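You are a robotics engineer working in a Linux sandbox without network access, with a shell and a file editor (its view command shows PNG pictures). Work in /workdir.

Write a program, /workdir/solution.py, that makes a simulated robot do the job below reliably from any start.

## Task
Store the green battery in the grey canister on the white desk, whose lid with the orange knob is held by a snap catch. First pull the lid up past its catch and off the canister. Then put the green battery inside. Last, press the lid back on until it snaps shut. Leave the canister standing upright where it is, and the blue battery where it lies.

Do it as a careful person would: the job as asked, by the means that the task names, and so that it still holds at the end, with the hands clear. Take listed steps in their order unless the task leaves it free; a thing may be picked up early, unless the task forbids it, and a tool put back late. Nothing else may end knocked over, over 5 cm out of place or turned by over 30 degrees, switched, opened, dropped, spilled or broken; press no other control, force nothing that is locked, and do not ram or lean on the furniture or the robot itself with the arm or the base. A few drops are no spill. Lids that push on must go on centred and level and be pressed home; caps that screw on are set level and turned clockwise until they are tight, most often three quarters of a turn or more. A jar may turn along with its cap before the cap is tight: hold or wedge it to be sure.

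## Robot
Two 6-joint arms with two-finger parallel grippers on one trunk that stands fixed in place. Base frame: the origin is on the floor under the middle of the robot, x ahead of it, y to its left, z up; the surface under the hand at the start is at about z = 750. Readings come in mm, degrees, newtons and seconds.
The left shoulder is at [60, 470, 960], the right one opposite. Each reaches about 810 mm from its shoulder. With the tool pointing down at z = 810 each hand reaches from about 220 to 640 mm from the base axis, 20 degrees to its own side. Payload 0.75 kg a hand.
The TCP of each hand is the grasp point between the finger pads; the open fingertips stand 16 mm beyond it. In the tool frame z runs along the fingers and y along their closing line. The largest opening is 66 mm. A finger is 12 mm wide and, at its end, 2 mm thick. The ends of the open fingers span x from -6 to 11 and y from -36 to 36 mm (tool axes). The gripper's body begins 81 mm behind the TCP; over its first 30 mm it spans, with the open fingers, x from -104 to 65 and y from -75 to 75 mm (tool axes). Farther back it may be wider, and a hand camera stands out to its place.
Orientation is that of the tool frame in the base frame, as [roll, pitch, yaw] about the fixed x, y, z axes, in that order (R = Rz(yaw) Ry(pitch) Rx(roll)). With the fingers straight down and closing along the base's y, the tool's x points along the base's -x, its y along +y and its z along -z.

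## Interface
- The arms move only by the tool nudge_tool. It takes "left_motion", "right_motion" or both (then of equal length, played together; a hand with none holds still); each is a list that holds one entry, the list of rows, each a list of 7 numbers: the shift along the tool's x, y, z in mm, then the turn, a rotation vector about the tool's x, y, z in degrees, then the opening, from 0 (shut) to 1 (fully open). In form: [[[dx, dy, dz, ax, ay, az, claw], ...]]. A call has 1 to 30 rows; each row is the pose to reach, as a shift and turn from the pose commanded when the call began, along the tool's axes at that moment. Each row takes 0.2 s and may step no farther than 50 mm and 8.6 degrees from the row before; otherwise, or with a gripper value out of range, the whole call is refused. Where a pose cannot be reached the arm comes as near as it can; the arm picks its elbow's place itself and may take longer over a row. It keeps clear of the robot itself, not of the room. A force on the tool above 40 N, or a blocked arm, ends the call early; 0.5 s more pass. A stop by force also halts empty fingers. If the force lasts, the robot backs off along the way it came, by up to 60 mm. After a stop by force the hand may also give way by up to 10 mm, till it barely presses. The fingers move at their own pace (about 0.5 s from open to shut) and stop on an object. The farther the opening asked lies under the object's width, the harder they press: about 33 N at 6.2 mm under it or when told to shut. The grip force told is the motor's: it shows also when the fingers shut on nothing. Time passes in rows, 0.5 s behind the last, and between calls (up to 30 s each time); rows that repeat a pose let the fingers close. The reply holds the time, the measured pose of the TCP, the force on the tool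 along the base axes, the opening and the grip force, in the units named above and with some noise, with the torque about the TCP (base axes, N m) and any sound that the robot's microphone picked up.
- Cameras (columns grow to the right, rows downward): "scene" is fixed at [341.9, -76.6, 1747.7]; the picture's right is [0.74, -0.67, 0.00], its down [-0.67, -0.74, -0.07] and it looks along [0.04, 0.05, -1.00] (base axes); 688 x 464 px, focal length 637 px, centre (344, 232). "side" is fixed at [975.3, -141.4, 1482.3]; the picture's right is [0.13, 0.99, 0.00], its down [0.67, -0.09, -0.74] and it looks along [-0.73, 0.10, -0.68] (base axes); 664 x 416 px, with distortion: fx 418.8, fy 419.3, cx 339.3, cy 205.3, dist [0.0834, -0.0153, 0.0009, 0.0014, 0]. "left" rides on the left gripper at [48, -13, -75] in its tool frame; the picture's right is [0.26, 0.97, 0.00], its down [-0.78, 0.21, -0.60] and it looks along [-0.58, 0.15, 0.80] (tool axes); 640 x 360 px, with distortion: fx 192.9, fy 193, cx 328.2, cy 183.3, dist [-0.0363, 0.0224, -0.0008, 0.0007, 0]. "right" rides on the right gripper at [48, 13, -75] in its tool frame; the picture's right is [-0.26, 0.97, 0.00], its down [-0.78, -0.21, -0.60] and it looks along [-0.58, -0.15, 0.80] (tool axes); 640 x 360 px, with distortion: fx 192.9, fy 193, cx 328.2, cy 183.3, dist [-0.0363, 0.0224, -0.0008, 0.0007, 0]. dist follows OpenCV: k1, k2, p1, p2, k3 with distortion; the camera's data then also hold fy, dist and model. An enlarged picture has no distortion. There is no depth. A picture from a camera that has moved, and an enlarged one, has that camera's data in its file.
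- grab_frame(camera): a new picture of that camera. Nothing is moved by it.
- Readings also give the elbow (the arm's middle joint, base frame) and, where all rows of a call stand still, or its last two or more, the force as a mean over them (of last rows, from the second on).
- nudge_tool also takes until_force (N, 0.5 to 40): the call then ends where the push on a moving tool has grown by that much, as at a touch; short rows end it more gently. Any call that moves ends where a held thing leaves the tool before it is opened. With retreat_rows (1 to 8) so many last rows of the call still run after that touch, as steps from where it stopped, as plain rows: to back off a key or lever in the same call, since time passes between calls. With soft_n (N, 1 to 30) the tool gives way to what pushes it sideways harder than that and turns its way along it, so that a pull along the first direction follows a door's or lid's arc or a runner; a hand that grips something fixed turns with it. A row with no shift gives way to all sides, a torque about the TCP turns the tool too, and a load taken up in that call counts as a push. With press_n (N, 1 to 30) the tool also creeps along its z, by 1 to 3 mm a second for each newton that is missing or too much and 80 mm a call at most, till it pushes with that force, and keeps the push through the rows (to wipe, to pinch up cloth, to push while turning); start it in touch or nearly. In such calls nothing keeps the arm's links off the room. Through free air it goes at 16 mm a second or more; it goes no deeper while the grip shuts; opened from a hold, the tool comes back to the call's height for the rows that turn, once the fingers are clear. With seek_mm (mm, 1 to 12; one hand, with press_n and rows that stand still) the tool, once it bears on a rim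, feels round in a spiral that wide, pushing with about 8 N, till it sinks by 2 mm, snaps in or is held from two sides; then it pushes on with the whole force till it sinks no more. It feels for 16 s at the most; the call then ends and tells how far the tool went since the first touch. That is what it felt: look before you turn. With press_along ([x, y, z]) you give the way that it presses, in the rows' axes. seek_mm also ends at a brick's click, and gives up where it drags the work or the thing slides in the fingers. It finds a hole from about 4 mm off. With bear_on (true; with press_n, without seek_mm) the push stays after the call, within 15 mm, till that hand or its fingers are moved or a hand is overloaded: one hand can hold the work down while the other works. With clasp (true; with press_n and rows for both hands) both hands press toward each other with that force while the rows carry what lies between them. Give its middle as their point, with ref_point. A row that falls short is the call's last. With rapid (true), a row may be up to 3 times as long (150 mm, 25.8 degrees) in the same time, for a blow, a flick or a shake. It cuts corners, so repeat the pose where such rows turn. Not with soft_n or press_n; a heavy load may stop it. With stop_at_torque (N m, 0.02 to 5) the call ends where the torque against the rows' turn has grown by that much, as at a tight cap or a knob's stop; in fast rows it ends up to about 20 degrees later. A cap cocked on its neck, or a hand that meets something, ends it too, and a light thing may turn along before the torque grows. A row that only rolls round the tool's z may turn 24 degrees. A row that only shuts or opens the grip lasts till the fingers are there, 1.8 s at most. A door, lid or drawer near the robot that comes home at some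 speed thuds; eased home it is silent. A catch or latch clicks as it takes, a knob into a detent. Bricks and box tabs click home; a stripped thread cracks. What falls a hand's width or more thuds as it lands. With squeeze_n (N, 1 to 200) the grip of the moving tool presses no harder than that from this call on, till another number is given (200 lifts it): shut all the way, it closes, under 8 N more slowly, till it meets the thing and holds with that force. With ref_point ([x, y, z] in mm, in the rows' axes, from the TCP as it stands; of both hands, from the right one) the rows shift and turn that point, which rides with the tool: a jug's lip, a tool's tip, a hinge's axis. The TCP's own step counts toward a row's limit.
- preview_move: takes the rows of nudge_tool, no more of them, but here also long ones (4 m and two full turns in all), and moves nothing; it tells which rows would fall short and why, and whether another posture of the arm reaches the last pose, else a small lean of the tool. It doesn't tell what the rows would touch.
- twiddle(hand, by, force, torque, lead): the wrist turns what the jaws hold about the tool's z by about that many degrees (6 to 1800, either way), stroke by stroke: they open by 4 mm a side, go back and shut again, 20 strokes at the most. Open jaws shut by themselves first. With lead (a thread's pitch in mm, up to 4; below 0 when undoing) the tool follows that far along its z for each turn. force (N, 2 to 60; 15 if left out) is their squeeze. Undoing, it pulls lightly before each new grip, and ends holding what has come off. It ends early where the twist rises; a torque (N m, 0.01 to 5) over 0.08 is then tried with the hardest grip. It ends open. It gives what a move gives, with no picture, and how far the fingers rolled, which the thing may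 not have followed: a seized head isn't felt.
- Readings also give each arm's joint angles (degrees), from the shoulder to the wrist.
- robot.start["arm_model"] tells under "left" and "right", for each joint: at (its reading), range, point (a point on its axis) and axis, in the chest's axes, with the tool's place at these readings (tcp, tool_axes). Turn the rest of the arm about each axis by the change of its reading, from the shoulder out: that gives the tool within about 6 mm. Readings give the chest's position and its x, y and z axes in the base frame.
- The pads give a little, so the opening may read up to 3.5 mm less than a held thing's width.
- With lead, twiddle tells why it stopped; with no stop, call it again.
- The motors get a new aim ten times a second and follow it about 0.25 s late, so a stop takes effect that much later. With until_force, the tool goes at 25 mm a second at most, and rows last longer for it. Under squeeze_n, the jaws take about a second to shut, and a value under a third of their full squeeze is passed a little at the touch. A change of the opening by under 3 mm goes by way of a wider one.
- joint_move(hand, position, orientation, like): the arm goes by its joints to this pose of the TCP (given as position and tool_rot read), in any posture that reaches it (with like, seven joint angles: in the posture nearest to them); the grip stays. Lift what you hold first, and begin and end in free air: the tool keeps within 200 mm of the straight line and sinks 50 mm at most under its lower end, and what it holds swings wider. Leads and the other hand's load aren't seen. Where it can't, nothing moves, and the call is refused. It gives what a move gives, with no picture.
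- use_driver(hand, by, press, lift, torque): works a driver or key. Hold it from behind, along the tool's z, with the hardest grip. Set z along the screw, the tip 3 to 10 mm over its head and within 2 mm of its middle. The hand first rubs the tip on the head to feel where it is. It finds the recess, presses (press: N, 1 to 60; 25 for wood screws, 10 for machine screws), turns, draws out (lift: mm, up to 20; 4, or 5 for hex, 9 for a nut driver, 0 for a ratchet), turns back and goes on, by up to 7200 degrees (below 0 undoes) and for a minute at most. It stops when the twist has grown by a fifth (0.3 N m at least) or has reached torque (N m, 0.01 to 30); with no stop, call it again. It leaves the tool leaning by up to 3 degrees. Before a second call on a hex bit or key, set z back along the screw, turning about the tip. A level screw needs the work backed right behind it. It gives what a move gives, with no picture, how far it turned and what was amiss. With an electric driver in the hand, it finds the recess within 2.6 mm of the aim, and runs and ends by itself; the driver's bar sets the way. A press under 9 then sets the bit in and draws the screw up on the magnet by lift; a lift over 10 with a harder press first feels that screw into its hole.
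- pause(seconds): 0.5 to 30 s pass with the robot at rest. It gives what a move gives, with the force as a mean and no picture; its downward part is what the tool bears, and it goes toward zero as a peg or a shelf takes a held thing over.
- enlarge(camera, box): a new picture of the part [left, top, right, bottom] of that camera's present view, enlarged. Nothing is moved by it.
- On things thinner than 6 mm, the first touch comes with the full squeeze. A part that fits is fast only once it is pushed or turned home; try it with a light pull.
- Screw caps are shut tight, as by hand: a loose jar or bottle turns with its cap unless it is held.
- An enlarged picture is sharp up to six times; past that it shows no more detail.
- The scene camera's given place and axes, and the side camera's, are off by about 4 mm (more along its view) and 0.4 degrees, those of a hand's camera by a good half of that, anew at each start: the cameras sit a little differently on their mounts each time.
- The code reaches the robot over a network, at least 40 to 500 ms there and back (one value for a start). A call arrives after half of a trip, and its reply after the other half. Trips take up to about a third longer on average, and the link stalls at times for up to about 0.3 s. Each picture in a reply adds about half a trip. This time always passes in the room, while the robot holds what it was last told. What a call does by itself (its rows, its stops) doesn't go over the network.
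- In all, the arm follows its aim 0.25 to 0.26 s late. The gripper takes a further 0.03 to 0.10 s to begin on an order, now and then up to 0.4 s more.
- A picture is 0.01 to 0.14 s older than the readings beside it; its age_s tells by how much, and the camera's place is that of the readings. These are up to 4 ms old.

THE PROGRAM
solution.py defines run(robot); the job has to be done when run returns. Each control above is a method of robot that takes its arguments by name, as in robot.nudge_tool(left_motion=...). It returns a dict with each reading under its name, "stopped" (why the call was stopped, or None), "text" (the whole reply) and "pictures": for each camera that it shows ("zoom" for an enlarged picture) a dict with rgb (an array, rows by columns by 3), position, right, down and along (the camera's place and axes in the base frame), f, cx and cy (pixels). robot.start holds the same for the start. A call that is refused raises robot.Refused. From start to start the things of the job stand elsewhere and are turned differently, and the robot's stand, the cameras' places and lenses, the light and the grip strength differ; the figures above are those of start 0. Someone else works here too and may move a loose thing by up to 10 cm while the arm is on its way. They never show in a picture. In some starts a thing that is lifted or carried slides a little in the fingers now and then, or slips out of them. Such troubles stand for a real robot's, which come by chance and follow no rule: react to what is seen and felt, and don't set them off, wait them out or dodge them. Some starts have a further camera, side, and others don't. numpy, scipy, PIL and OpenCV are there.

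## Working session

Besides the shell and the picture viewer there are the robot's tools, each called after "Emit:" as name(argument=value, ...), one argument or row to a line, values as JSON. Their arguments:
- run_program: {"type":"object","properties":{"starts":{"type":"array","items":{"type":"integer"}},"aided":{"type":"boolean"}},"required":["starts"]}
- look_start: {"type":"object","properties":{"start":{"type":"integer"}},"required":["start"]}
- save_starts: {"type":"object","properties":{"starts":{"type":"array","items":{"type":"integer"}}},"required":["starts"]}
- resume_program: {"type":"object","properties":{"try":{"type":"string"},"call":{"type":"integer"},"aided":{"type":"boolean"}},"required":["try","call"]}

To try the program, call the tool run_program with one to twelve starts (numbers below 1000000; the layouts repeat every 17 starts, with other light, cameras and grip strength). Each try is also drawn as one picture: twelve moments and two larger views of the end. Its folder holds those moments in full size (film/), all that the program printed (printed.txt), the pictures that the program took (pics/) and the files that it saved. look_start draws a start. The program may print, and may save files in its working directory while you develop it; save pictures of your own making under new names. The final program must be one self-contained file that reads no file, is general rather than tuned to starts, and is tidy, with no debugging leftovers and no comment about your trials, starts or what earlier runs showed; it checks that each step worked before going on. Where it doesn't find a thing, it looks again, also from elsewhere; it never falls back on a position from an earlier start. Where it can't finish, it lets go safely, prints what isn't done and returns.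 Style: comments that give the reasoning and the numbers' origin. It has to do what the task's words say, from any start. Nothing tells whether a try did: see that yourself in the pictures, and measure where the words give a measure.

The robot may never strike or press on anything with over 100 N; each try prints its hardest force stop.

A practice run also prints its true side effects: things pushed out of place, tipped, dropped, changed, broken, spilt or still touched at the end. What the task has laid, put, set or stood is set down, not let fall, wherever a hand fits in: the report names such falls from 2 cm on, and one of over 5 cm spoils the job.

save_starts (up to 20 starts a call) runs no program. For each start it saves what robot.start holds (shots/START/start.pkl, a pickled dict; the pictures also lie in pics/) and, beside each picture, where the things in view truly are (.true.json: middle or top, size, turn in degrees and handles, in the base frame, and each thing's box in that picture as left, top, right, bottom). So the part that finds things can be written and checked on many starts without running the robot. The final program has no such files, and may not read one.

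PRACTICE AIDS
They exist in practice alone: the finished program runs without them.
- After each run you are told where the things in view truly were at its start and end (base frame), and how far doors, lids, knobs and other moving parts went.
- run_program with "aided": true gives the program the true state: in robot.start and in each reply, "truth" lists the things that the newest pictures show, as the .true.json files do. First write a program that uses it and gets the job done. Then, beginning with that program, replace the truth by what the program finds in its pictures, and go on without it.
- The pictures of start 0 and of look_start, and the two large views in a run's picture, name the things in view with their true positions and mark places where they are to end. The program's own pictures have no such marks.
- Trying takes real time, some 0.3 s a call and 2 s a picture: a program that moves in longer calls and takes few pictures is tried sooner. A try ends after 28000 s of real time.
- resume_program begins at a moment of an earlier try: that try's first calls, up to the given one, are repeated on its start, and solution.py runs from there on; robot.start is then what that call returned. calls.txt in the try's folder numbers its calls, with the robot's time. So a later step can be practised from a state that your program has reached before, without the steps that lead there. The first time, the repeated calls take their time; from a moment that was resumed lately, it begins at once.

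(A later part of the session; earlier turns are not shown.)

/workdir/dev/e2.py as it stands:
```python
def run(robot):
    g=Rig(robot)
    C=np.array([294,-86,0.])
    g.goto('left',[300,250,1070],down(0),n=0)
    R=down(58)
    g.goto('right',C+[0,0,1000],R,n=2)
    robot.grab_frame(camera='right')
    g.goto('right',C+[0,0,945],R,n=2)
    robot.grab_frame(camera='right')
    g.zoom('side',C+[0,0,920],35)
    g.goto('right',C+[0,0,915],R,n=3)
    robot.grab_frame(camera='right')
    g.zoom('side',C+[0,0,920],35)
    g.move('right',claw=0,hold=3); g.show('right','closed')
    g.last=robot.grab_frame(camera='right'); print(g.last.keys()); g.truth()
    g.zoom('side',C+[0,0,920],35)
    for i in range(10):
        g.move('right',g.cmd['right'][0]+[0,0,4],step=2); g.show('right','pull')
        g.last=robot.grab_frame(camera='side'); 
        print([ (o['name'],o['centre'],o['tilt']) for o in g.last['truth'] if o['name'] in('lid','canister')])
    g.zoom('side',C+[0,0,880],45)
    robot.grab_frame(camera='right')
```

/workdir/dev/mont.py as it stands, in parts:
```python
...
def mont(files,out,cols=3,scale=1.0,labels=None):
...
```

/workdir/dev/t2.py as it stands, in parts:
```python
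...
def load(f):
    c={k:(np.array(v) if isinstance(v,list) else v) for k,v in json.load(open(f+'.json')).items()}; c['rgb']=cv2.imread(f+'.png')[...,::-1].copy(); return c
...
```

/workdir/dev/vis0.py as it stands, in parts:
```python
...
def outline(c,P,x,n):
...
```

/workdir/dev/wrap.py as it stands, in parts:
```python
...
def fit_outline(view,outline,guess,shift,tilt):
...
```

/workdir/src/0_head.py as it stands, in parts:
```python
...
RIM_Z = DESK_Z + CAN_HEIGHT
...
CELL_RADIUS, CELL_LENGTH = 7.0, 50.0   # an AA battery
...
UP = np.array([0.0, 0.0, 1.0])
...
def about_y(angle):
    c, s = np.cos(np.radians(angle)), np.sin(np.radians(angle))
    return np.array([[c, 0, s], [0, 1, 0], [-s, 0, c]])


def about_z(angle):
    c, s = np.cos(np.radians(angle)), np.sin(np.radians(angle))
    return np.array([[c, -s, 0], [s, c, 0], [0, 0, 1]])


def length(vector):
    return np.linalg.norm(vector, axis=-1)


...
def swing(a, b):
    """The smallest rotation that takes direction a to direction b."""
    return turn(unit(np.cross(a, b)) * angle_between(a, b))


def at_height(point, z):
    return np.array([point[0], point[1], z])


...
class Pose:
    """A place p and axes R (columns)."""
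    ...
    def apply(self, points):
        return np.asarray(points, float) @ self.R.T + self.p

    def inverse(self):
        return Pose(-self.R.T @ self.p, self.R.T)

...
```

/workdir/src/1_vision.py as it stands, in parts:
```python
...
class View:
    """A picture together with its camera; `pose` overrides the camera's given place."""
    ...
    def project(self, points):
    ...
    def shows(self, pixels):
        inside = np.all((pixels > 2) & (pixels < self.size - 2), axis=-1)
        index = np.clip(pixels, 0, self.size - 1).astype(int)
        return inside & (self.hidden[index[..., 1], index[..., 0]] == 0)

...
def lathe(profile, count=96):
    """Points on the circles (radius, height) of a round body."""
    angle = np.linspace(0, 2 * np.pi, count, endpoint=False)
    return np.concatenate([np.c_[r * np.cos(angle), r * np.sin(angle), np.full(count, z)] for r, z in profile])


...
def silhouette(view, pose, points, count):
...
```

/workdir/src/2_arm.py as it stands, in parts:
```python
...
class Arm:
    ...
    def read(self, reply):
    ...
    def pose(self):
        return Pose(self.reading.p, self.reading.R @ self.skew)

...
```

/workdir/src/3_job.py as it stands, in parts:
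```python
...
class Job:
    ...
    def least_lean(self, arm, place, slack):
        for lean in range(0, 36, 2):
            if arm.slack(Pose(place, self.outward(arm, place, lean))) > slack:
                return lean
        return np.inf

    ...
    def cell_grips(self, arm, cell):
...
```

```bash
cd /workdir && ls runs runs/009_start8 runs/009_start8/pics && cat runs/009_start8/printed.txt | cut -c1-260; cat dev/mont.py; cat dev/lib0.py | head -40; cat shots/0/pics/*scene*.true.json | head -80
```

```text
runs:
002_start0
003_start8
004_start8
005_start8
006_start8
007_start8
008_start8
009_start8

runs/009_start8:
calls.txt
film
film.png
fit_002_01_fin.jpg
fit_005_02_fin.jpg
fit_009_03_lid.jpg
fit_011_04_lid.jpg
fit_015_05_lid.jpg
fit_017_06_lid.jpg
fit_028_07_lid.jpg
fit_030_08_sle.jpg
fit_032_09_sle.jpg
fit_041_10_rim.jpg
fit_048_11_rim.jpg
fit_050_12_lid.jpg
fit_052_13_lid.jpg
fit_057_14_lid.jpg
fit_081_15_lid.jpg
log.pkl
pics
printed.txt
solution.py

runs/009_start8/pics:
000_left.json
000_left.png
000_right.json
000_right.png
000_scene.json
000_scene.png
000_side.json
000_side.png
002_zoom.json
002_zoom.png
006_zoom.json
006_zoom.png
008_scene.json
008_scene.png
010_zoom.json
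010_zoom.png
013_zoom.json
013_zoom.png
017_zoom.json
017_zoom.png
020_zoom.json
020_zoom.png
033_zoom.json
033_zoom.png
036_zoom.json
036_zoom.png
038_zoom.json
038_zoom.png
040_zoom.json
040_zoom.png
043_zoom.json
043_zoom.png
044_zoom.json
044_zoom.png
048_zoom.json
048_zoom.png
049_zoom.json
049_zoom.png
054_zoom.json
054_zoom.png
058_zoom.json
058_zoom.png
060_zoom.json
060_zoom.png
063_zoom.json
063_zoom.png
069_zoom.json
069_zoom.png
071_zoom.json
071_zoom.png
073_side.json
073_side.png
075_side.json
075_side.png
078_side.json
078_side.png
080_side.json
080_side.png
082_side.json
082_side.png
084_side.json
084_side.png
086_side.json
086_side.png
089_side.json
089_side.png
091_side.json
091_side.png
095_zoom.json
095_zoom.png
#2 t1 fit fingers p [-2.9  2.   4.3] d [-2.9  2.   4.3] axis [ 0.  -0.  57.3] share 0.70 can [294, -86, 817] t0 y-98 | aa  [488, -18, 757] t0 y-169 | lid [294, -86, 893] t0 y-98
#5 t7 fit fingers p [3.6 0.1 2.6] d [3.6 0.1 2.6] axis [ 0.  -0.  57.3] share 0.80 can [294, -86, 817] t0 y-98 | aa  [488, -18, 757] t0 y-169 | lid [294, -86, 893] t0 y-98
#9 t16 fit lid p [295.4 -97.6 873.5] d [-2.3 -1.9  2. ] axis [ 2.7  2.9 57.2] share 0.98 can [294, -86, 817] t0 y-98 | aa  [488, -18, 757] t0 y-169 | lid [294, -86, 893] t0 y-98
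#11 t18 fit lid p [299.4 -93.1 873.5] d [0.2 0.1 0.1] axis [-0.1  0.2 57.3] share 0.90 can [294, -86, 817] t0 y-98 | aa  [488, -18, 757] t0 y-169 | lid [294, -86, 893] t0 y-98
#13 settle True rounds 1 [ 0.4 -0.8  0.7] -> [-0.4 -0.1  0.1] [ 0.2 -0.  -0.1] q [57. 24. 84.  1. 76. -0.]
#14 grip right (0,) -> 19.9
#15 t22 fit lid p [298.6 -93.1 873.6] d [0.2 0.2 0.2] axis [-0.6 -0.5 57.3] share 0.98 can [294, -86, 818] t0 y-98 | aa  [488, -18, 757] t0 y-169 | lid [294, -86, 893] t0 y-98
#16 nudge_tool {'heard': 'pop'}
#17 t26 fit lid p [296.9 -92.9 913.9] d [-0.1  0.1 -0.2] axis [-0.2 -0.3 57.3] share 0.99 can [294, -86, 817] t0 y-98 | aa  [488, -18, 757] t0 y-169 | lid [292, -86, 934] t0 y-98
held [ 2.9  0.1 43.8] [ 2.5  0.4 44. ] [  0.6   0.4 -57.3] [  0.7   0.3 -57.3] [-1.6  0.5 40.3]
12 [ 450.6 -249.9  762.9] [2.  2.1 4.3]
8 [ 450.4 -250.1  757.7] [1.8 2.  5.1]
4 [ 449.8 -250.3  753.5] [-1.2 -0.3  5.4]
0 [ 450.6 -249.5  751.8] [1.5 0.1 8.3]
-4 [ 451.  -249.3  751.5] [ 0.8 -0.1 13.5]
-8 [ 451.9 -248.9  751.3] [-4.3 -2.1 19.6]
[ 451.9 -248.7  751.2] [-0.2  0.5 -0.1]
#26 grip right (44,) -> 43.7
#28 t41 fit lid p [ 453.3 -249.6  751.8] d [ 0.3 -0.2  0.5] axis [-1.  -0.2 57.3] share 0.93 can [294, -86, 817] t0 y-98 | aa  [488, -18, 757] t0 y-169 | lid [450, -246, 772] t0 y-126
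skew [ 0.4 -3.  -0. ]
grip 16.0 -1 32 0
#30 t45 fit sleeve p [495.5 -30.3 753.7] d [ 11.3  -0.9 -11.5] axis [-56.4  -9.5  -3. ] share 0.91 can [294, -86, 817] t0 y-98 | aa  [488, -18, 757] t0 y-169 | lid [450, -246, 772] t0 y-126
#31 settle True rounds 0 [0.8 1.3 1.9] -> [0.8 1.3 1.9] [0.3 0.1 0.1] q [ 53.  50.  71. -34.  39.  66.]
#32 t47 fit sleeve p [491.8 -28.6 756. ] d [-4.7 -0.4  0.7] axis [-56.5  -9.1  -1.7] share 0.86 can [294, -86, 817] t0 y-98 | aa  [488, -18, 757] t0 y-169 | lid [450, -246, 772] t0 y-126
#33 settle True rounds 0 [ 0.4 -0.8  0.3] -> [ 0.4 -0.8  0.3] [ 0.   0.1 -0.3] q [ 53.  52.  70. -33.  40.  67.]
#35 grip right (0,) -> 13.3
#41 t58 fit rim p [298.1 -93.5 884.8] d [-0.1 -0.6 -2.2] axis [-1.3 -0.6 57.3] share 1.00 can [294, -86, 817] t0 y-98 | aa  [299, -75, 940] t33 y-122 | lid [450, -246, 772] t0 y-126
skew [-0.4 -1.8 -0. ] [296.4 -94.4 884.8] [299.3 -92.9 886.9]
#42 settle True rounds 0 [ 0.9 -0.4  1.7] -> [ 0.9 -0.4  1.7] [ 0.2 -0.2  0.1] q [58. 25. 91. -0. 65.  0.]
#44 settle True rounds 1 [0.1 1.8 1.1] -> [ 0.4  0.3 -0.9] [ 0.  -0.1 -0.1] q [58. 30. 94. -0. 57.  1.]
can [294, -86, 817] t0 y-98 | aa  [299, -77, 797] t31 y-122 | lid [450, -246, 772] t0 y-126
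#46 grip right (21,) -> 21.1
#48 t73 fit rim p [295.5 -94.1 884.7] d [ 0.1  0.3 -0.1] axis [ 0.6  0.7 57.3] share 1.00 can [292, -86, 817] t0 y-99 | aa  [294, -78, 761] t31 y-123 | lid [450, -246, 772] t0 y-126
skew [-0.2 -2.7 -0. ] [296.1 -93.4 884.8] [299.3 -92.9 886.9]
#50 t77 fit lid p [ 450.6 -249.5  751.6] d [-0.2  0.1 -0.2] axis [ 0.6 -0.2 57.3] share 0.97 can [292, -86, 817] t0 y-99 | aa  [294, -78, 761] t31 y-123 | lid [450, -246, 772] t0 y-126
#52 t79 fit lid p [ 451.3 -249.8  751.3] d [-0.3 -0.1 -0.3] axis [ 1.   0.5 57.3] share 0.90 can [292, -86, 817] t0 y-99 | aa  [294, -78, 761] t31 y-123 | lid [450, -246, 772] t0 y-126
#53 settle True rounds 0 [ 0.1  0.5 -0.5] -> [ 0.1  0.5 -0.5] [-0.  -0.1  0.2] q [29. 36. 90.  0. 59. -0.]
#54 grip right (0,) -> 19.9
#57 t88 fit lid p [292.1 -92.7 916. ] d [-0.   0.6  0.5] axis [-0.7 -1.  57.3] share 0.94 can [292, -86, 817] t0 y-99 | aa  [294, -78, 761] t31 y-123 | lid [288, -85, 935] t1 y-98
#58 settle True rounds 0 [-0.4  0.2  0.1] -> [-0.4  0.2  0.1] [-0.  -0.1 -0.1] q [58. 23. 82. -0. 78.  1.]
can [292, -86, 817] t0 y-99 | aa  [294, -78, 761] t31 y-123 | lid [291, -86, 908] t1 y-98
-4 [ 0.5  0.2 -3. ] [0.2 2.8 5.4] 19.9 can [292, -86, 817] t0 y-99 | aa  [294, -78, 761] t31 y-123 | lid [292, -85, 901] t1 y-99
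-10 [ 1.   0.4 -9. ] [-1.2  1.2  5. ] 19.9 can [292, -86, 817] t0 y-99 | aa  [294, -77, 761] t30 y-123 | lid [293, -85, 895] t1 y-99
#64 nudge_tool {'heard': 'snap'}
-14 [  1.1   0.4 -11. ] [ 2.7  4.1 11.7] 19.9 can [293, -85, 817] t0 y-99 | aa  [294, -77, 761] t31 y-123 | lid [293, -85, 893] t1 y-99
-18 [  1.5   0.8 -11. ] [ 5.5  8.6 17.4] 19.9 can [293, -85, 817] t0 y-99 | aa  [295, -77, 761] t31 y-123 | lid [293, -85, 893] t1 y-99
-22 [  2.    1.7 -11. ] [ 4.8  6.6 19.8] 19.9 can [293, -85, 817] t0 y-99 | aa  [295, -76, 761] t31 y-123 | lid [293, -85, 893] t1 y-98
-26 [  2.4   2.4 -11. ] [ 3.6  5.2 23.5] 19.9 can [293, -84, 817] t0 y-99 | aa  [295, -76, 761] t31 y-123 | lid [293, -84, 893] t0 y-99
-30 [  3.1   3.5 -12.7] [ 3.2  5.3 26.9] 18.7 can [294, -83, 817] t0 y-99 | aa  [296, -74, 761] t30 y-122 | lid [294, -83, 893] t0 y-98
-35 [  3.9   4.6 -13. ] [ 2.7  3.1 33. ] 18.7 can [295, -82, 817] t0 y-99 | aa  [296, -73, 761] t30 y-122 | lid [295, -82, 893] t0 y-99
-40 [  5.    6.1 -13.1] [ 3.7  5.1 38.1] 18.7 can [295, -81, 817] t0 y-98 | aa  [297, -72, 761] t30 y-122 | lid [295, -81, 893] t0 y-99
#79 grip right (44,) -> 43.7
#81 t104 fit lid p [297.5 -87.  873.4] d [-1.2 -0.9  2.1] axis [ 1.4  0.6 57.3] share 0.91 can [294, -79, 817] t0 y-98 | aa  [297, -71, 761] t30 y-122 | lid [294, -79, 893] t0 y-98
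import cv2,sys,numpy as np
def mont(files,out,cols=3,scale=1.0,labels=None):
    ims=[]
    for i,f in enumerate(files):
        im=cv2.imread(f) if isinstance(f,str) else f
        im=cv2.resize(im,None,fx=scale,fy=scale,interpolation=cv2.INTER_AREA if scale<1 else cv2.INTER_CUBIC)
        lab=labels[i] if labels else (f[-30:] if isinstance(f,str) else str(i))
        cv2.putText(im,lab,(4,14),0,0.45,(0,255,255),1)
        ims.append(im)
    H=max(i.shape[0] for i in ims);W=max(i.shape[1] for i in ims)
    rows=(len(ims)+cols-1)//cols
    M=np.zeros((rows*H,cols*W,3),np.uint8)
    for k,im in enumerate(ims):
        r,c=divmod(k,cols);M[r*H:r*H+im.shape[0],c*W:c*W+im.shape[1]]=im
    cv2.imwrite(out,M)
if __name__=='__main__':
    mont(sys.argv[4:],sys.argv[1],int(sys.argv[2]),float(sys.argv[3]))
import numpy as np, cv2, pickle, json
from scipy.spatial.transform import Rotation as Rot
def Rrpy(r): return Rot.from_euler('xyz', r, degrees=True).as_matrix()
def rv(R): return Rot.from_matrix(R).as_rotvec(degrees=True)
def Rv(v): return Rot.from_rotvec(np.asarray(v,float),degrees=True).as_matrix()
DOWN=np.diag([-1.,1,-1])
def down(yaw): return Rv([0,0,yaw])@DOWN
class Rig:
    def __init__(s,robot):
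        s.r=robot; s.last=robot.start
        s.cmd={h:s.pose(h) for h in('left','right')}
        s.claw={h:(1.0 if s.last[h+'_grip_width']>60 else 0.0) for h in('left','right')}
        s.log=[]
    def pose(s,h): return np.array(s.last[h+'_position'],float),Rrpy(s.last[h+'_tool_rot'])
    def show(s,h,tag=''):
        L=s.last
        print(tag,h,'t',L['time'],'p',L[h+'_position'],'r',L[h+'_tool_rot'],'cmd',np.round(s.cmd[h][0],1),'F',L[h+'_wrist_force'],'w',L[h+'_grip_width'],'g',L[h+'_finger_force'],'stop',L['stopped'],{k:v for k,v in L.items() if not k.startswith(('left_','right_','chest')) and 'joints allow' not in k and k not in('text','pictures','time','stopped','truth','arm_model')})
    def truth(s):
        for o in s.last.get('truth',[]) if isinstance(s.last.get('truth',[]),list) else s.last['truth']['things']:
            print('    T',o['name'],o['centre'],o['yaw'],o['tilt'],o['foot_top_z'])
    def move(s,h,p=None,R=None,claw=None,step=30,astep=7,hold=0,**kw):
        p0,R0=s.cmd[h]
        p=p0 if p is None else np.array(p,float); R=R0 if R is None else R
        if claw is not None: s.claw[h]=claw
        d=R0.T@(p-p0); a=rv(R0.T@R)
        n=int(max(1,np.ceil(np.linalg.norm(d)/step),np.ceil(np.linalg.norm(a)/astep)))
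        rows=[[*map(float,d*(i+1)/n),*map(float,a*(i+1)/n),s.claw[h]] for i in range(n)]
        rows+= [rows[-1]]*hold
        s.last=s.r.nudge_tool(**{h+'_motion':[rows]},**kw)
        s.cmd[h]=(p,R)
        return s.last
    def goto(s,h,p,R,tol=0.7,n=4,**kw):
        p=np.array(p,float)
        pm,Rm=s.pose(h); pc,Rc=s.cmd[h]
        s.move(h,p,R,**kw); s.show(h,'goto')
        for i in range(n):
            pm,Rm=s.pose(h); pc,Rc=s.cmd[h]
            if np.linalg.norm(p-pm)<tol and np.linalg.norm(rv(R@Rm.T))<0.5: break
            s.move(h,pc+p-pm,R@Rm.T@Rc); s.show(h,' fix')
    def zoom(s,cam,P,half,name=None):
{"time_s": 0.0, "things": [{"name": "canister", "centre": [433.0, -62.0, 817.0], "size": [106.0, 106.0, 135.0], "yaw": -67.0, "tilt": 0, "foot_top_z": [750.0, 885.0], "box": [348, 236, 379, 261]}, {"name": "aa battery", "centre": [592.0, -67.0, 757.0], "size": [50.0, 14.0, 15.0], "yaw": -172.0, "tilt": 0, "foot_top_z": [750.0, 764.0], "box": [443, 148, 469, 177]}, {"name": "lid", "centre": [433.0, -62.0, 893.0], "size": [112.0, 112.0, 44.0], "yaw": -67.0, "tilt": 0, "foot_top_z": [871.0, 915.0], "handles": [[433.0, -62.0, 910.0]], "box": [346, 181, 426, 261]}, {"name": "aa battery", "centre": [259.0, -290.0, 757.0], "size": [50.0, 14.0, 15.0], "yaw": -45.0, "tilt": 0, "foot_top_z": [750.0, 764.0], "box": [382, 407, 415, 418]}]}
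```

View /workdir/runs/009_start8/film.png

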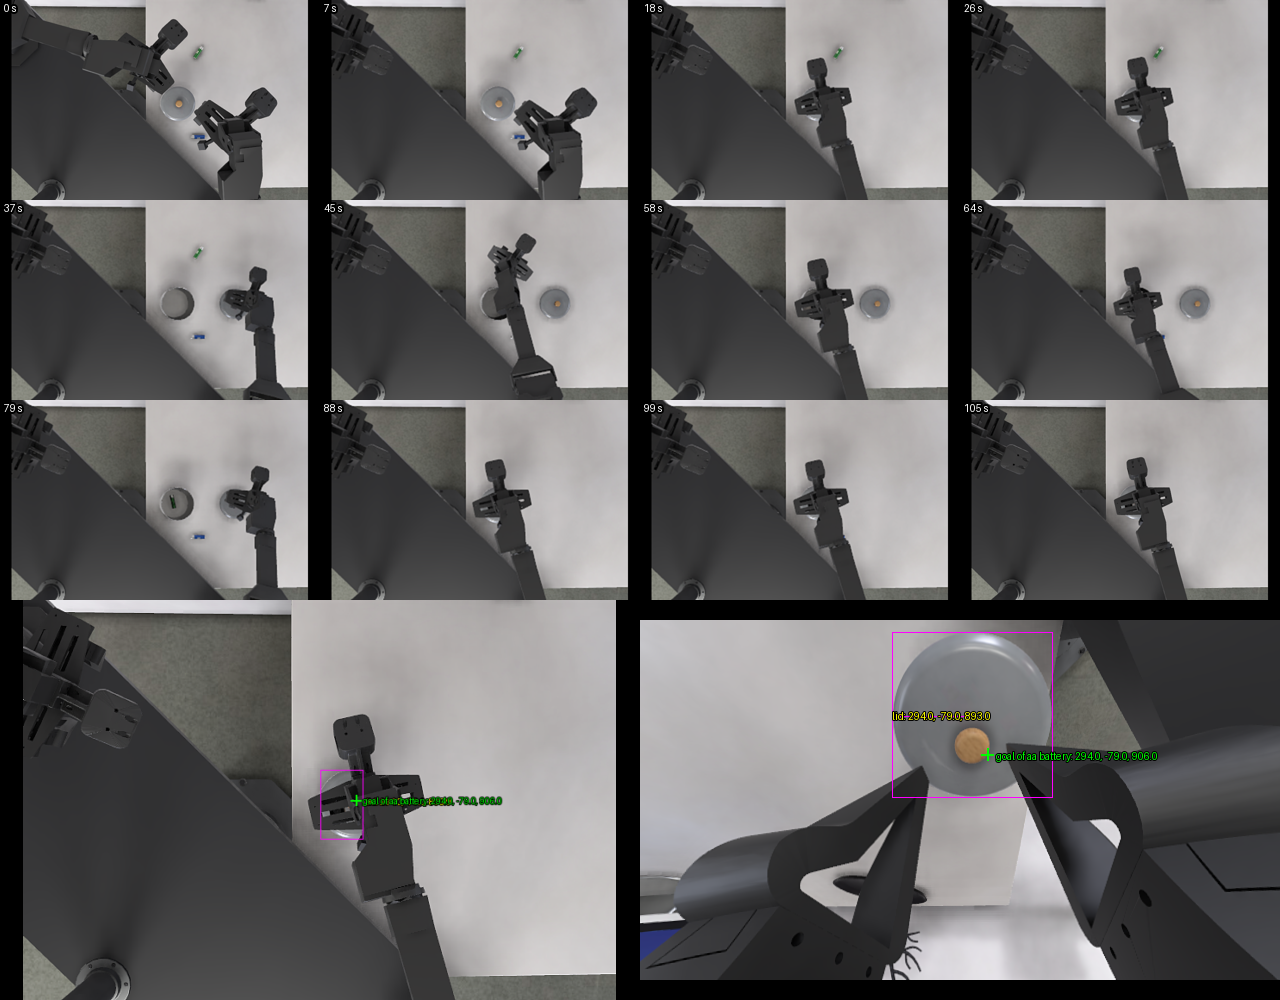

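```bash
cd /workdir && python3 - <<'E'
import json,glob,pickle,numpy as np
for s in range(17):
    f=glob.glob(f'shots/{s}/pics/*scene*.true.json')[0]
    T={}
    for g in glob.glob(f'shots/{s}/pics/*.true.json'):
        for o in json.load(open(g))['things']:
            T[(o['name'],tuple(o['centre']))]=o
    st=pickle.load(open(f'shots/{s}/start.pkl','rb'))
    print(s,list(st['pictures']),'L',st['left_position'],'R',st['right_position'],st['left_grip_width'],st['right_grip_width'])
    for o in T.values():
        if o['name']!='lid': print('     ',o['name'],o['centre'],o['size'] if o['name'] not in('canister','aa battery') else '',o['yaw'])
E
python3 dev/mont.py view/scenes_a.png 3 0.75 $(for s in 0 1 2 3 4 5 6 7 8; do ls shots/$s/pics/*scene.png; done)
python3 dev/mont.py view/scenes_b.png 3 0.75 $(for s in 9 10 11 12 13 14 15 16; do ls shots/$s/pics/*scene.png; done)
```

```text
0 ['scene', 'right', 'left', 'side'] L [284.8, 55.3, 1070.1] R [258.4, -130.8, 1109.6] 65.9 65.9
      canister [433.0, -62.0, 817.0]  -67.0
      aa battery [592.0, -67.0, 757.0]  -172.0
      aa battery [259.0, -290.0, 757.0]  -45.0
1 ['scene', 'right', 'left', 'side'] L [279.7, 78.6, 1070.8] R [311.1, -170.2, 1071.9] 66.1 66.1
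      canister [294.0, -88.0, 817.0]  63.0
      aa battery [521.0, 36.0, 757.0]  -81.0
      aa battery [231.0, -192.0, 757.0]  -45.0
2 ['scene', 'right', 'left', 'side'] L [265.2, 117.7, 1072.0] R [268.4, -109.5, 1071.2] 65.9 65.9
      canister [296.0, -7.0, 817.0]  -35.0
      aa battery [587.0, -41.0, 757.0]  15.0
      aa battery [246.0, -207.0, 757.0]  -45.0
3 ['scene', 'right', 'left', 'side'] L [342.8, 481.5, 1159.7] R [395.9, -471.0, 1036.3] 66.0 66.0
      canister [236.0, 65.0, 817.0]  -177.0
      aa battery [308.0, 289.0, 757.0]  76.0
      jewellery tree [466.0, 663.0, 873.0] [267.0, 114.0, 245.0] -24.0
4 ['scene', 'right', 'left', 'side'] L [275.7, 91.3, 1096.6] R [267.4, -111.9, 1071.4] 66.0 66.0
      canister [383.0, -63.0, 817.0]  46.0
      aa battery [562.0, 39.0, 757.0]  -162.0
      aa battery [337.0, -165.0, 757.0]  -45.0
5 ['scene', 'right', 'left', 'side'] L [288.7, 32.2, 1069.0] R [329.2, -298.2, 1137.5] 66.0 66.0
      canister [327.0, -132.0, 817.0]  21.0
      aa battery [531.0, -57.0, 757.0]  -14.0
      aa battery [353.0, -313.0, 757.0]  -45.0
6 ['scene', 'right', 'left', 'side'] L [281.0, 215.7, 1150.7] R [283.9, -57.8, 1069.9] 66.0 66.0
      canister [469.0, 57.0, 817.0]  -174.0
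      aa battery [582.0, 136.0, 757.0]  134.0
      aa battery [337.0, -166.0, 757.0]  -45.0
7 ['scene', 'right', 'left', 'side'] L [277.6, 85.6, 1070.3] R [307.2, -177.0, 1124.3] 66.0 66.0
      canister [352.0, -74.0, 817.0]  -139.0
      aa battery [521.0, -68.0, 757.0]  31.0
      aa battery [358.0, -318.0, 757.0]  -45.0
8 ['scene', 'right', 'left', 'side'] L [284.3, 57.9, 1070.4] R [306.8, -177.2, 1110.4] 65.9 65.9
      canister [294.0, -86.0, 817.0]  -98.0
      aa battery [488.0, -18.0, 757.0]  -169.0
      aa battery [268.0, -235.0, 757.0]  -45.0
9 ['scene', 'right', 'left', 'side'] L [265.2, 118.1, 1070.6] R [267.3, -113.0, 1071.4] 66.0 66.0
      canister [315.0, -18.0, 817.0]  -149.0
      aa battery [557.0, 107.0, 757.0]  -113.0
      aa battery [202.0, -163.0, 757.0]  -45.0
10 ['scene', 'right', 'left', 'side'] L [275.8, 89.4, 1098.4] R [305.7, -178.8, 1071.9] 66.0 66.0
      canister [261.0, -76.0, 817.0]  -109.0
      aa battery [494.0, 74.0, 757.0]  52.0
      aa battery [211.0, -171.0, 757.0]  -45.0
11 ['scene', 'right', 'left', 'side'] L [270.9, 104.4, 1071.6] R [264.8, -117.6, 1105.1] 66.0 66.0
      canister [333.0, 5.0, 817.0]  -14.0
      aa battery [496.0, -79.0, 757.0]  -124.0
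      aa battery [293.0, -209.0, 757.0]  -45.0
12 ['scene', 'right', 'left', 'side'] L [263.7, 120.9, 1071.5] R [274.5, -93.4, 1070.6] 65.9 65.9
      canister [337.0, 0.0, 817.0]  5.0
      aa battery [547.0, 20.0, 757.0]  -176.0
      aa battery [333.0, -169.0, 757.0]  -45.0
13 ['scene', 'right', 'left', 'side'] L [283.0, 64.7, 1101.0] R [272.0, -227.4, 1151.0] 66.0 66.0
      canister [328.0, -89.0, 817.0]  129.0
      aa battery [518.0, -49.0, 757.0]  111.0
      aa battery [328.0, -246.0, 757.0]  -45.0
14 ['scene', 'right', 'left', 'side'] L [282.4, 67.8, 1070.7] R [304.4, -181.4, 1071.4] 66.0 66.0
      canister [313.0, -38.0, 817.0]  88.0
      aa battery [525.0, -17.0, 757.0]  67.0
      aa battery [233.0, -264.0, 757.0]  -45.0
15 ['scene', 'right', 'left', 'side'] L [289.5, 20.8, 1069.0] R [383.1, -310.7, 1097.9] 66.1 66.1
      canister [327.0, -106.0, 817.0]  113.0
      aa battery [452.0, -33.0, 757.0]  -112.0
      aa battery [258.0, -244.0, 757.0]  -45.0
16 ['scene', 'right', 'left', 'side'] L [284.7, 57.1, 1070.3] R [379.3, -270.9, 1071.4] 66.0 66.0
      canister [358.0, -113.0, 817.0]  -139.0
      aa battery [632.0, -138.0, 757.0]  -7.0
      aa battery [353.0, -243.0, 757.0]  -45.0
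```

View /workdir/view/scenes_a.png

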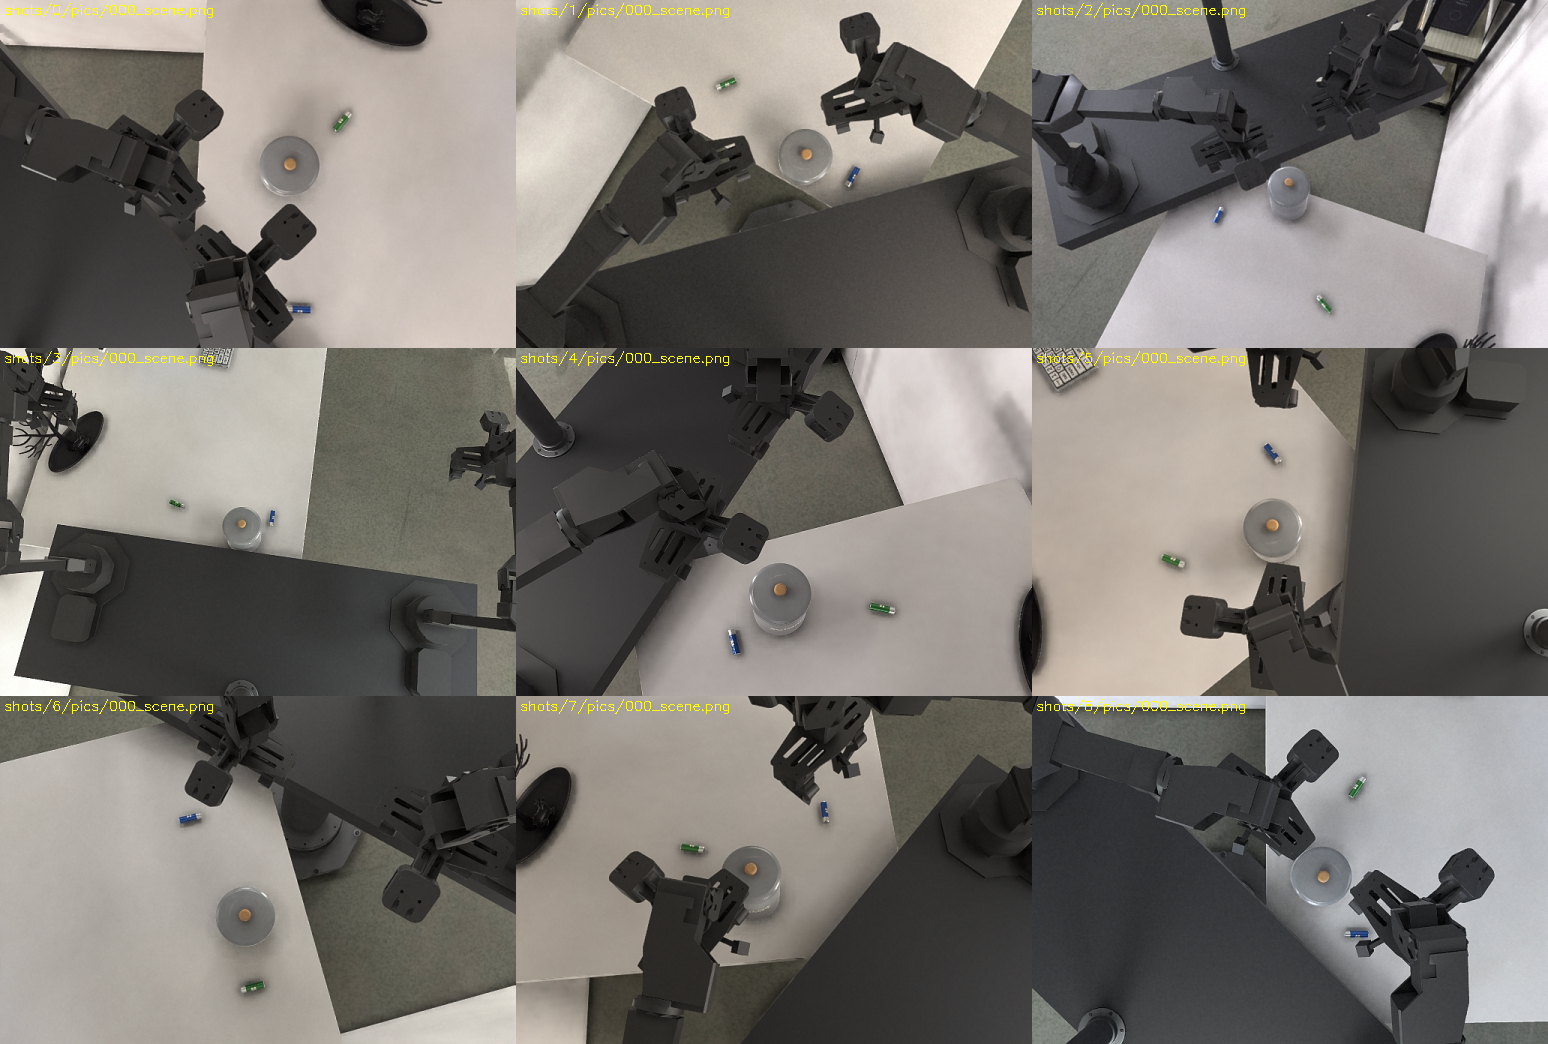

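View /workdir/view/scenes_b.png

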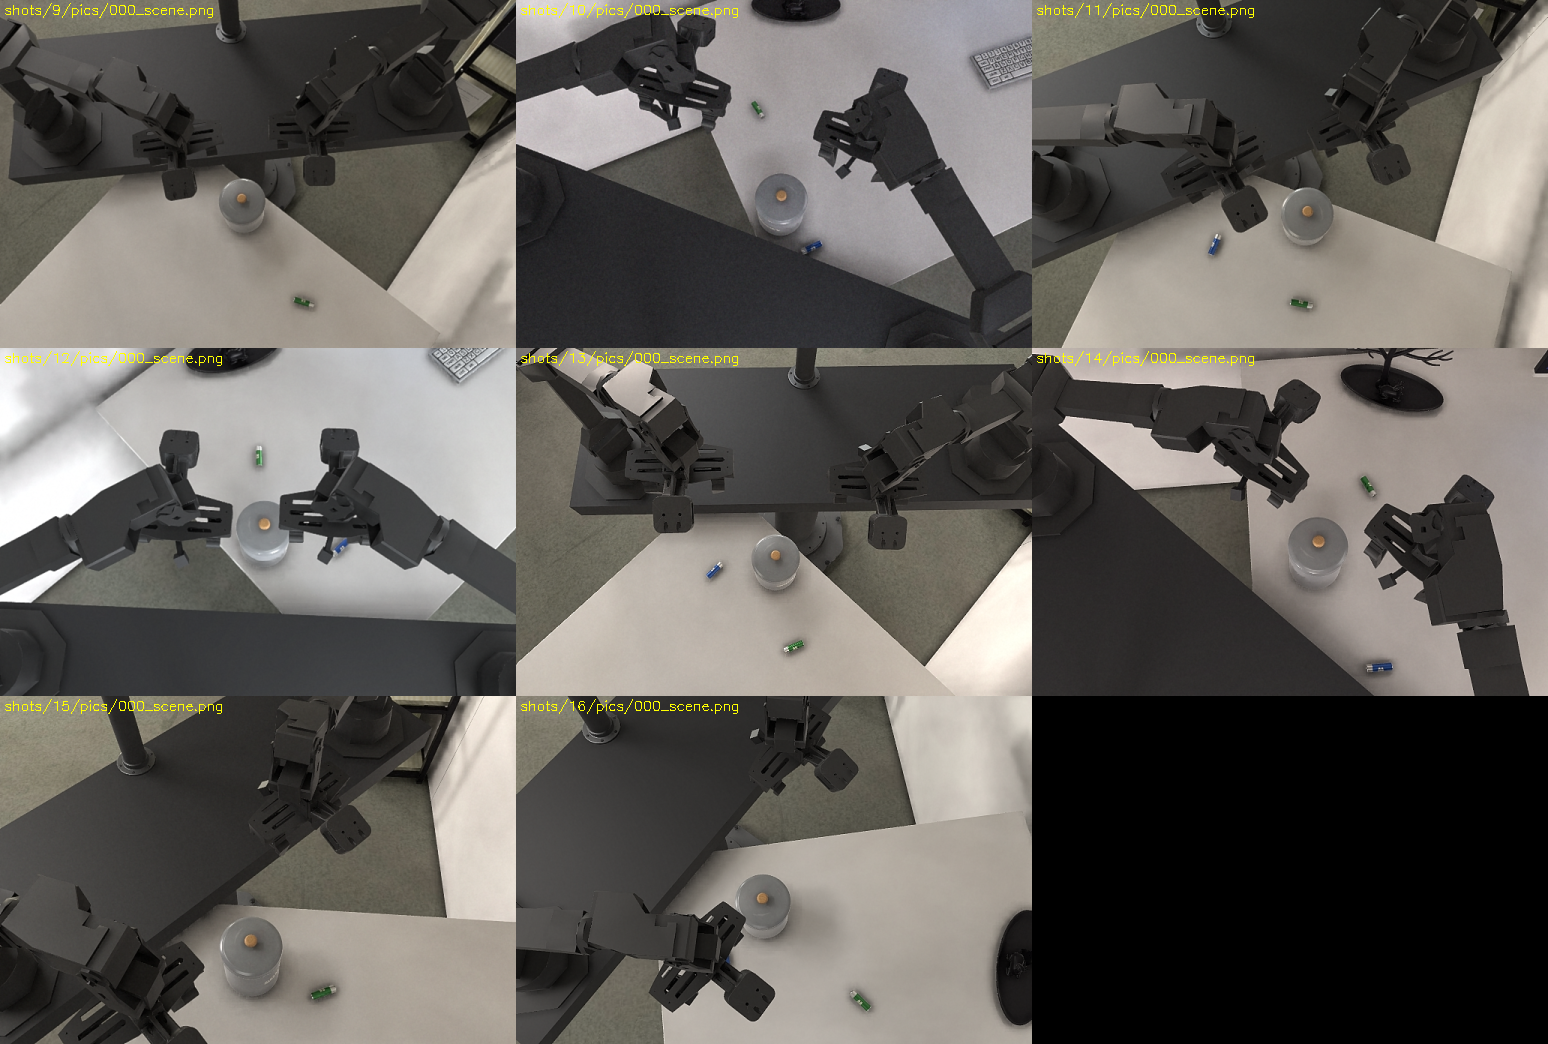

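```bash
cd /workdir && cat > dev/t6.py <<'E'
import pickle,glob,json,time,numpy as np
src=''.join(open(f).read() for f in sorted(glob.glob('src/[0-3]*.py')))
exec(src)
np.set_printoptions(suppress=True,precision=1,linewidth=170)
class R: pass
rng=np.random.default_rng(0)
tot=[]
for s in range(17):
    r=R(); r.start=pickle.load(open(f'shots/{s}/start.pkl','rb'))
    T=json.load(open(glob.glob(f'shots/{s}/pics/*scene*.true.json')[0]))['things']
    lid=[o for o in T if o['name']=='lid'][0]; g=[o for o in T if o['name']=='aa battery' and o['yaw']!=-45][0]
    j=Job(r); j.can=at_height(lid['centre'],RIM_Z)
    for a in j.arms: a.aim=np.array([70.0, -25, 108, 0, 97, 0])*a.signs; a.claw=.5
    def ev(p,yaw):
        cell=Pose(p,swing(UP,about_z(yaw)[:,0])); out=[]
        for a in j.arms:
            G=j.cell_grips(a,cell)
            out.append((a.side[0],int(length((p-a.shoulder)[:2])),min(G)[1:] if G else None,j.least_lean(a,j.can-UP*65,8)))
        return out
    t=time.time(); print(s,ev(np.array(g['centre']),g['yaw']),round(time.time()-t,2))
    n=0
    for k in range(12):
        d=about_z(rng.uniform(0,360))[:,0]*rng.uniform(30,100)
        o=ev(np.array(g['centre'])+d,rng.uniform(0,360)); n+=any(x[2] for x in o)
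    print('    moved feasible',n,'/12')
E
python3 dev/t6.py; python3 dev/mont.py view/cells.png 2 1.0 runs/009_start8/fit_030* runs/009_start8/fit_032* runs/009_start8/pics/040_zoom.png runs/009_start8/pics/043_zoom.png runs/009_start8/pics/044_zoom.png runs/009_start8/pics/054_zoom.png
```

```text
0 [('l', 755, None, 16), ('r', 667, (-1, 20, 16), 0)] 0.14
    moved feasible 8 /12
1 [('l', 633, (1, 48, 0), 4), ('r', 684, (-1, 48, -12), 0)] 0.19
    moved feasible 12 /12
2 [('l', 734, None, 0), ('r', 679, (1, 48, 0), 0)] 0.17
    moved feasible 11 /12Traceback (most recent call last):
  File "/workdir/dev/t6.py", line 11, in <module>
    lid=[o for o in T if o['name']=='lid'][0]; g=[o for o in T if o['name']=='aa battery' and o['yaw']!=-45][0]
        ~~~~~~~~~~~~~~~~~~~~~~~~~~~~~~~~~~^^^
IndexError: list index out of range
```

View /workdir/view/cells.png

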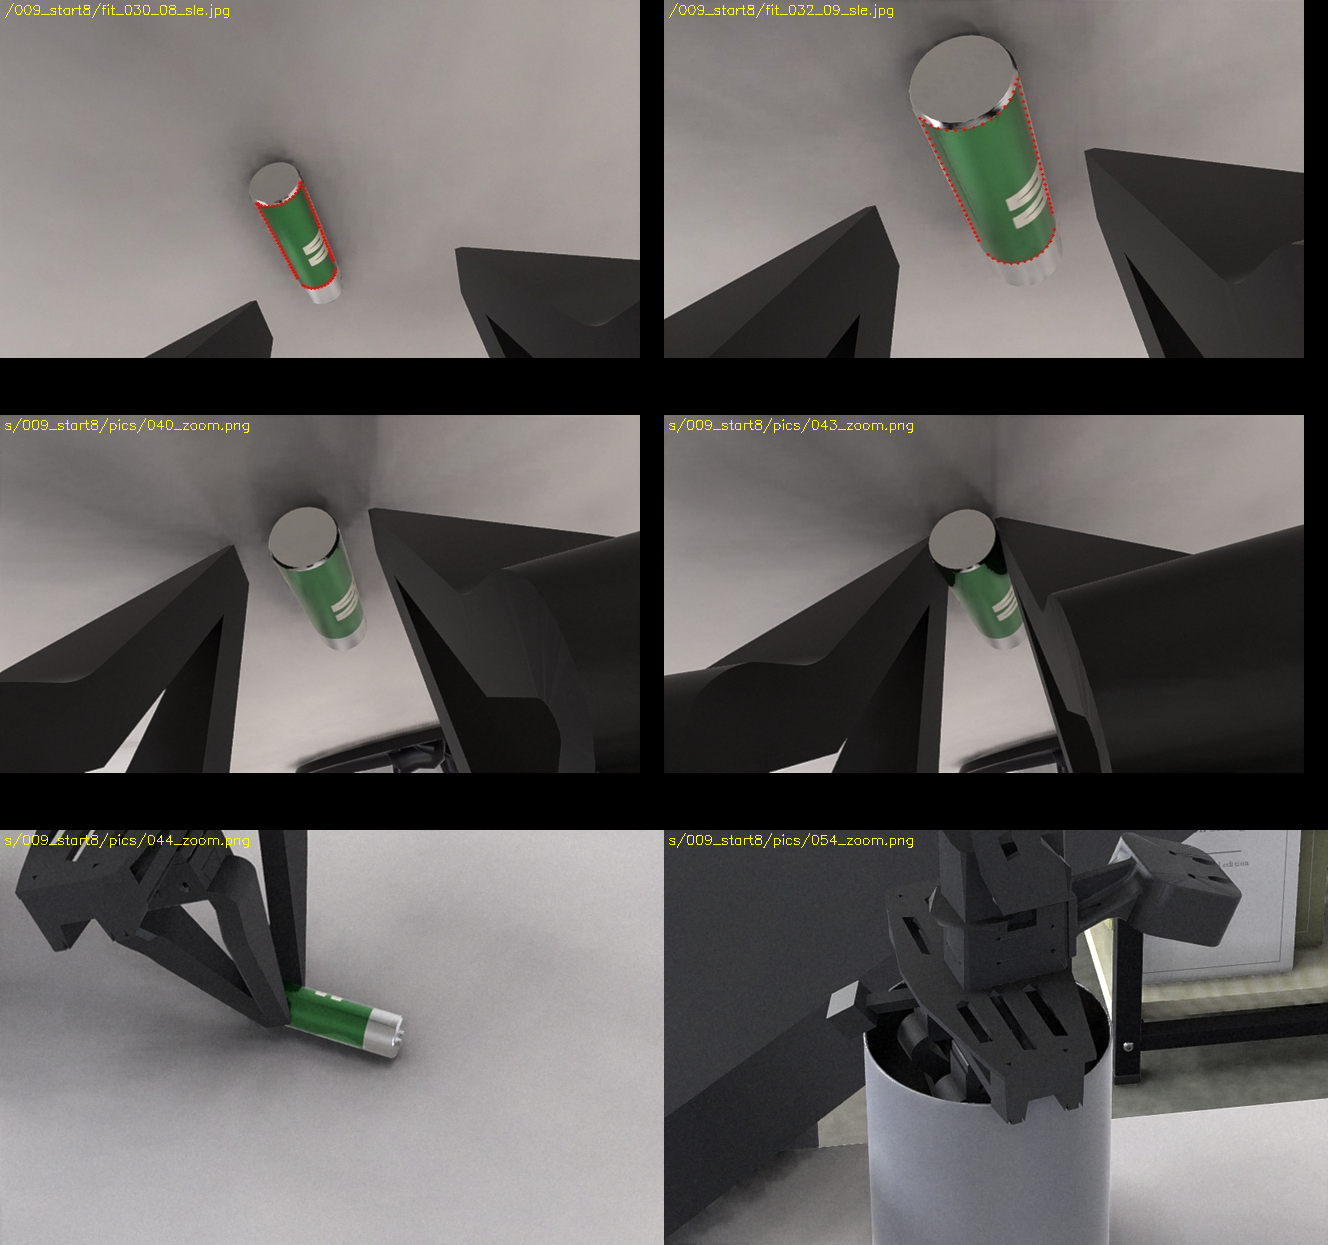

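```bash
cd /workdir && python3 - <<'E'
s=open('dev/t6.py').read()
s=s.replace("T=json.load(open(glob.glob(f'shots/{s}/pics/*scene*.true.json')[0]))['things']","T=[o for f in glob.glob(f'shots/{s}/pics/*.true.json') for o in json.load(open(f))['things']]").replace("o['name']=='lid'","o['name'] in('lid','canister')")
open('dev/t6.py','w').write(s)
E
python3 dev/t6.py
```

```text
0 [('l', 755, None, 16), ('r', 667, (-1, 20, 16), 0)] 0.2
    moved feasible 8 /12
1 [('l', 633, (1, 48, 0), 4), ('r', 684, (-1, 48, -12), 0)] 0.17
    moved feasible 12 /12
2 [('l', 734, None, 0), ('r', 679, (1, 48, 0), 0)] 0.13
    moved feasible 11 /12
3 [('l', 307, (-1, 48, 0), 0), ('r', 798, None, 0)] 0.27
    moved feasible 12 /12
4 [('l', 661, (-1, 44, -16), 10), ('r', 714, (-1, 32, 16), 0)] 0.12
    moved feasible 9 /12
5 [('l', 706, (1, 48, -4), 20), ('r', 626, (1, 48, 0), 0)] 0.17
    moved feasible 11 /12
6 [('l', 619, (-1, 48, -4), 0), ('r', 799, None, 22)] 0.16
    moved feasible 9 /12
7 [('l', 708, None, 8), ('r', 611, (1, 32, 0), 0)] 0.18
    moved feasible 12 /12
8 [('l', 649, (-1, 36, -4), 4), ('r', 622, (-1, 36, -4), 0)] 0.2
    moved feasible 12 /12
9 [('l', 615, (1, 48, 12), 0), ('r', 761, None, 0)] 0.13
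    moved feasible 12 /12
10 [('l', 587, (-1, 48, 12), 0), ('r', 695, (1, 40, 0), 0)] 0.22
    moved feasible 12 /12
11 [('l', 701, None, 0), ('r', 585, (-1, 48, 4), 0)] 0.22
    moved feasible 12 /12
12 [('l', 663, (-1, 36, 0), 0), ('r', 690, (-1, 36, 8), 0)] 0.15
    moved feasible 11 /12
13 [('l', 692, (-1, 48, 0), 8), ('r', 622, (1, 48, -8), 0)] 0.18
    moved feasible 12 /12
14 [('l', 673, None, 0), ('r', 649, (1, 48, 0), 0)] 0.29
    moved feasible 11 /12
15 [('l', 637, (1, 48, 4), 12), ('r', 587, (-1, 16, 4), 0)] 0.25
    moved feasible 12 /12
16 [('l', 834, None, 18), ('r', 661, (1, 48, 0), 0)] 0.17
    moved feasible 6 /12
```

```bash
cd /workdir && cat > dev/refit.py <<'E'
"""helpers to replay logged fits"""
import pickle,glob,numpy as np
exec(''.join(open(f).read() for f in sorted(glob.glob('/workdir/src/[0-9]*.py'))))
np.set_printoptions(suppress=True,precision=1,linewidth=170)
import sys; sys.path.insert(0,'/workdir/dev')
from mont import mont
def view_of(f):
    rgb=cv2.imdecode(f['png'],1)[...,::-1]
    v=View(dict(rgb=rgb,f=f['focal'][0],fy=f['focal'][1],cx=f['centre'][0],cy=f['centre'][1],dist=f['dist']),Pose(*f['cam']))
    v.hidden=cv2.imdecode(f['hid'],0); return v
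def draw(view,outline,pose):
    im=np.ascontiguousarray(view.rgb[...,::-1]).astype(np.uint8)
    px=view.project(pose.apply(np.concatenate(outline(view,pose))))
    for p,ok in zip(px,view.shows(px)): cv2.circle(im,tuple(np.round((np.clip(p,-99,9999)-.5)*8).astype(int).tolist()),8,(0,0,255) if ok else(255,0,0),-1,cv2.LINE_AA,3)
    return im
def fits(pattern,name):
    for d in sorted(glob.glob('/workdir/runs/'+pattern)):
        try: L=pickle.load(open(d+'/log.pkl','rb'))
        except Exception: continue
        if isinstance(L,dict):
            for f in L.get('fits',[]):
                if f['name'].startswith(name): yield d,f
E
cat > dev/t7.py <<'E'
exec(open('dev/refit.py').read())
ims=[];labs=[]
for a,b in((-20,28),(-20.2,29)):
  def cell_outline(view,pose):
    eye = pose.inverse().apply(view.pose.p)
    half = np.arccos(min(CELL_RADIUS / max(length(eye[:2]), 1e-6), 0.99))
    angle = np.arctan2(eye[1], eye[0]) + 0.8*np.linspace(-half, half, 14)
    arc = CELL_RADIUS * np.c_[np.cos(angle), np.sin(angle), 0 * angle]
    return [silhouette(view,pose,lathe([(7,a),(7,b)],48),100),arc-UP*19,arc+UP*19]
  for d,f in fits('009*','sleeve'):
    v=view_of(f); g=Pose(*f['pose'])
    for flip in(0,180):
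        p,sh=fit_outline(v,cell_outline,Pose(g.p,g.R@about_y(flip)),2,2)
        print(a,b,flip,p.p,np.degrees(p.axis),sh); ims.append(draw(v,cell_outline,p)); labs.append(str((a,b,flip,round(sh,2))))
mont(ims[:4],'view/a.png',2,1.0,labs)
E
python3 dev/t7.py
```

```text
-20 28 0 [495.4 -30.3 753.7] [-56.4  -9.4  -2.8] 0.65625
-20 28 180 [494.9 -30.4 753.7] [56.2 10.1  5.2] 0.7734375
-20 28 0 [490.8 -28.7 756.1] [-56.4  -9.4  -3.2] 0.6696428571428571
-20 28 180 [491.5 -28.6 756.2] [56.5  9.1  1.6] 0.7421875
-20.2 29 0 [495.5 -30.3 753.7] [-56.4  -9.5  -2.9] 0.6953125
-20.2 29 180 [492.6 -30.1 755.9] [56.5  9.5  1.6] 0.84375
-20.2 29 0 [491.7 -28.6 756.1] [-56.5  -9.1  -1.7] 0.6283185840707964
-20.2 29 180 [491.9 -28.6 756. ] [56.5  9.1  1.7] 0.7734375
```

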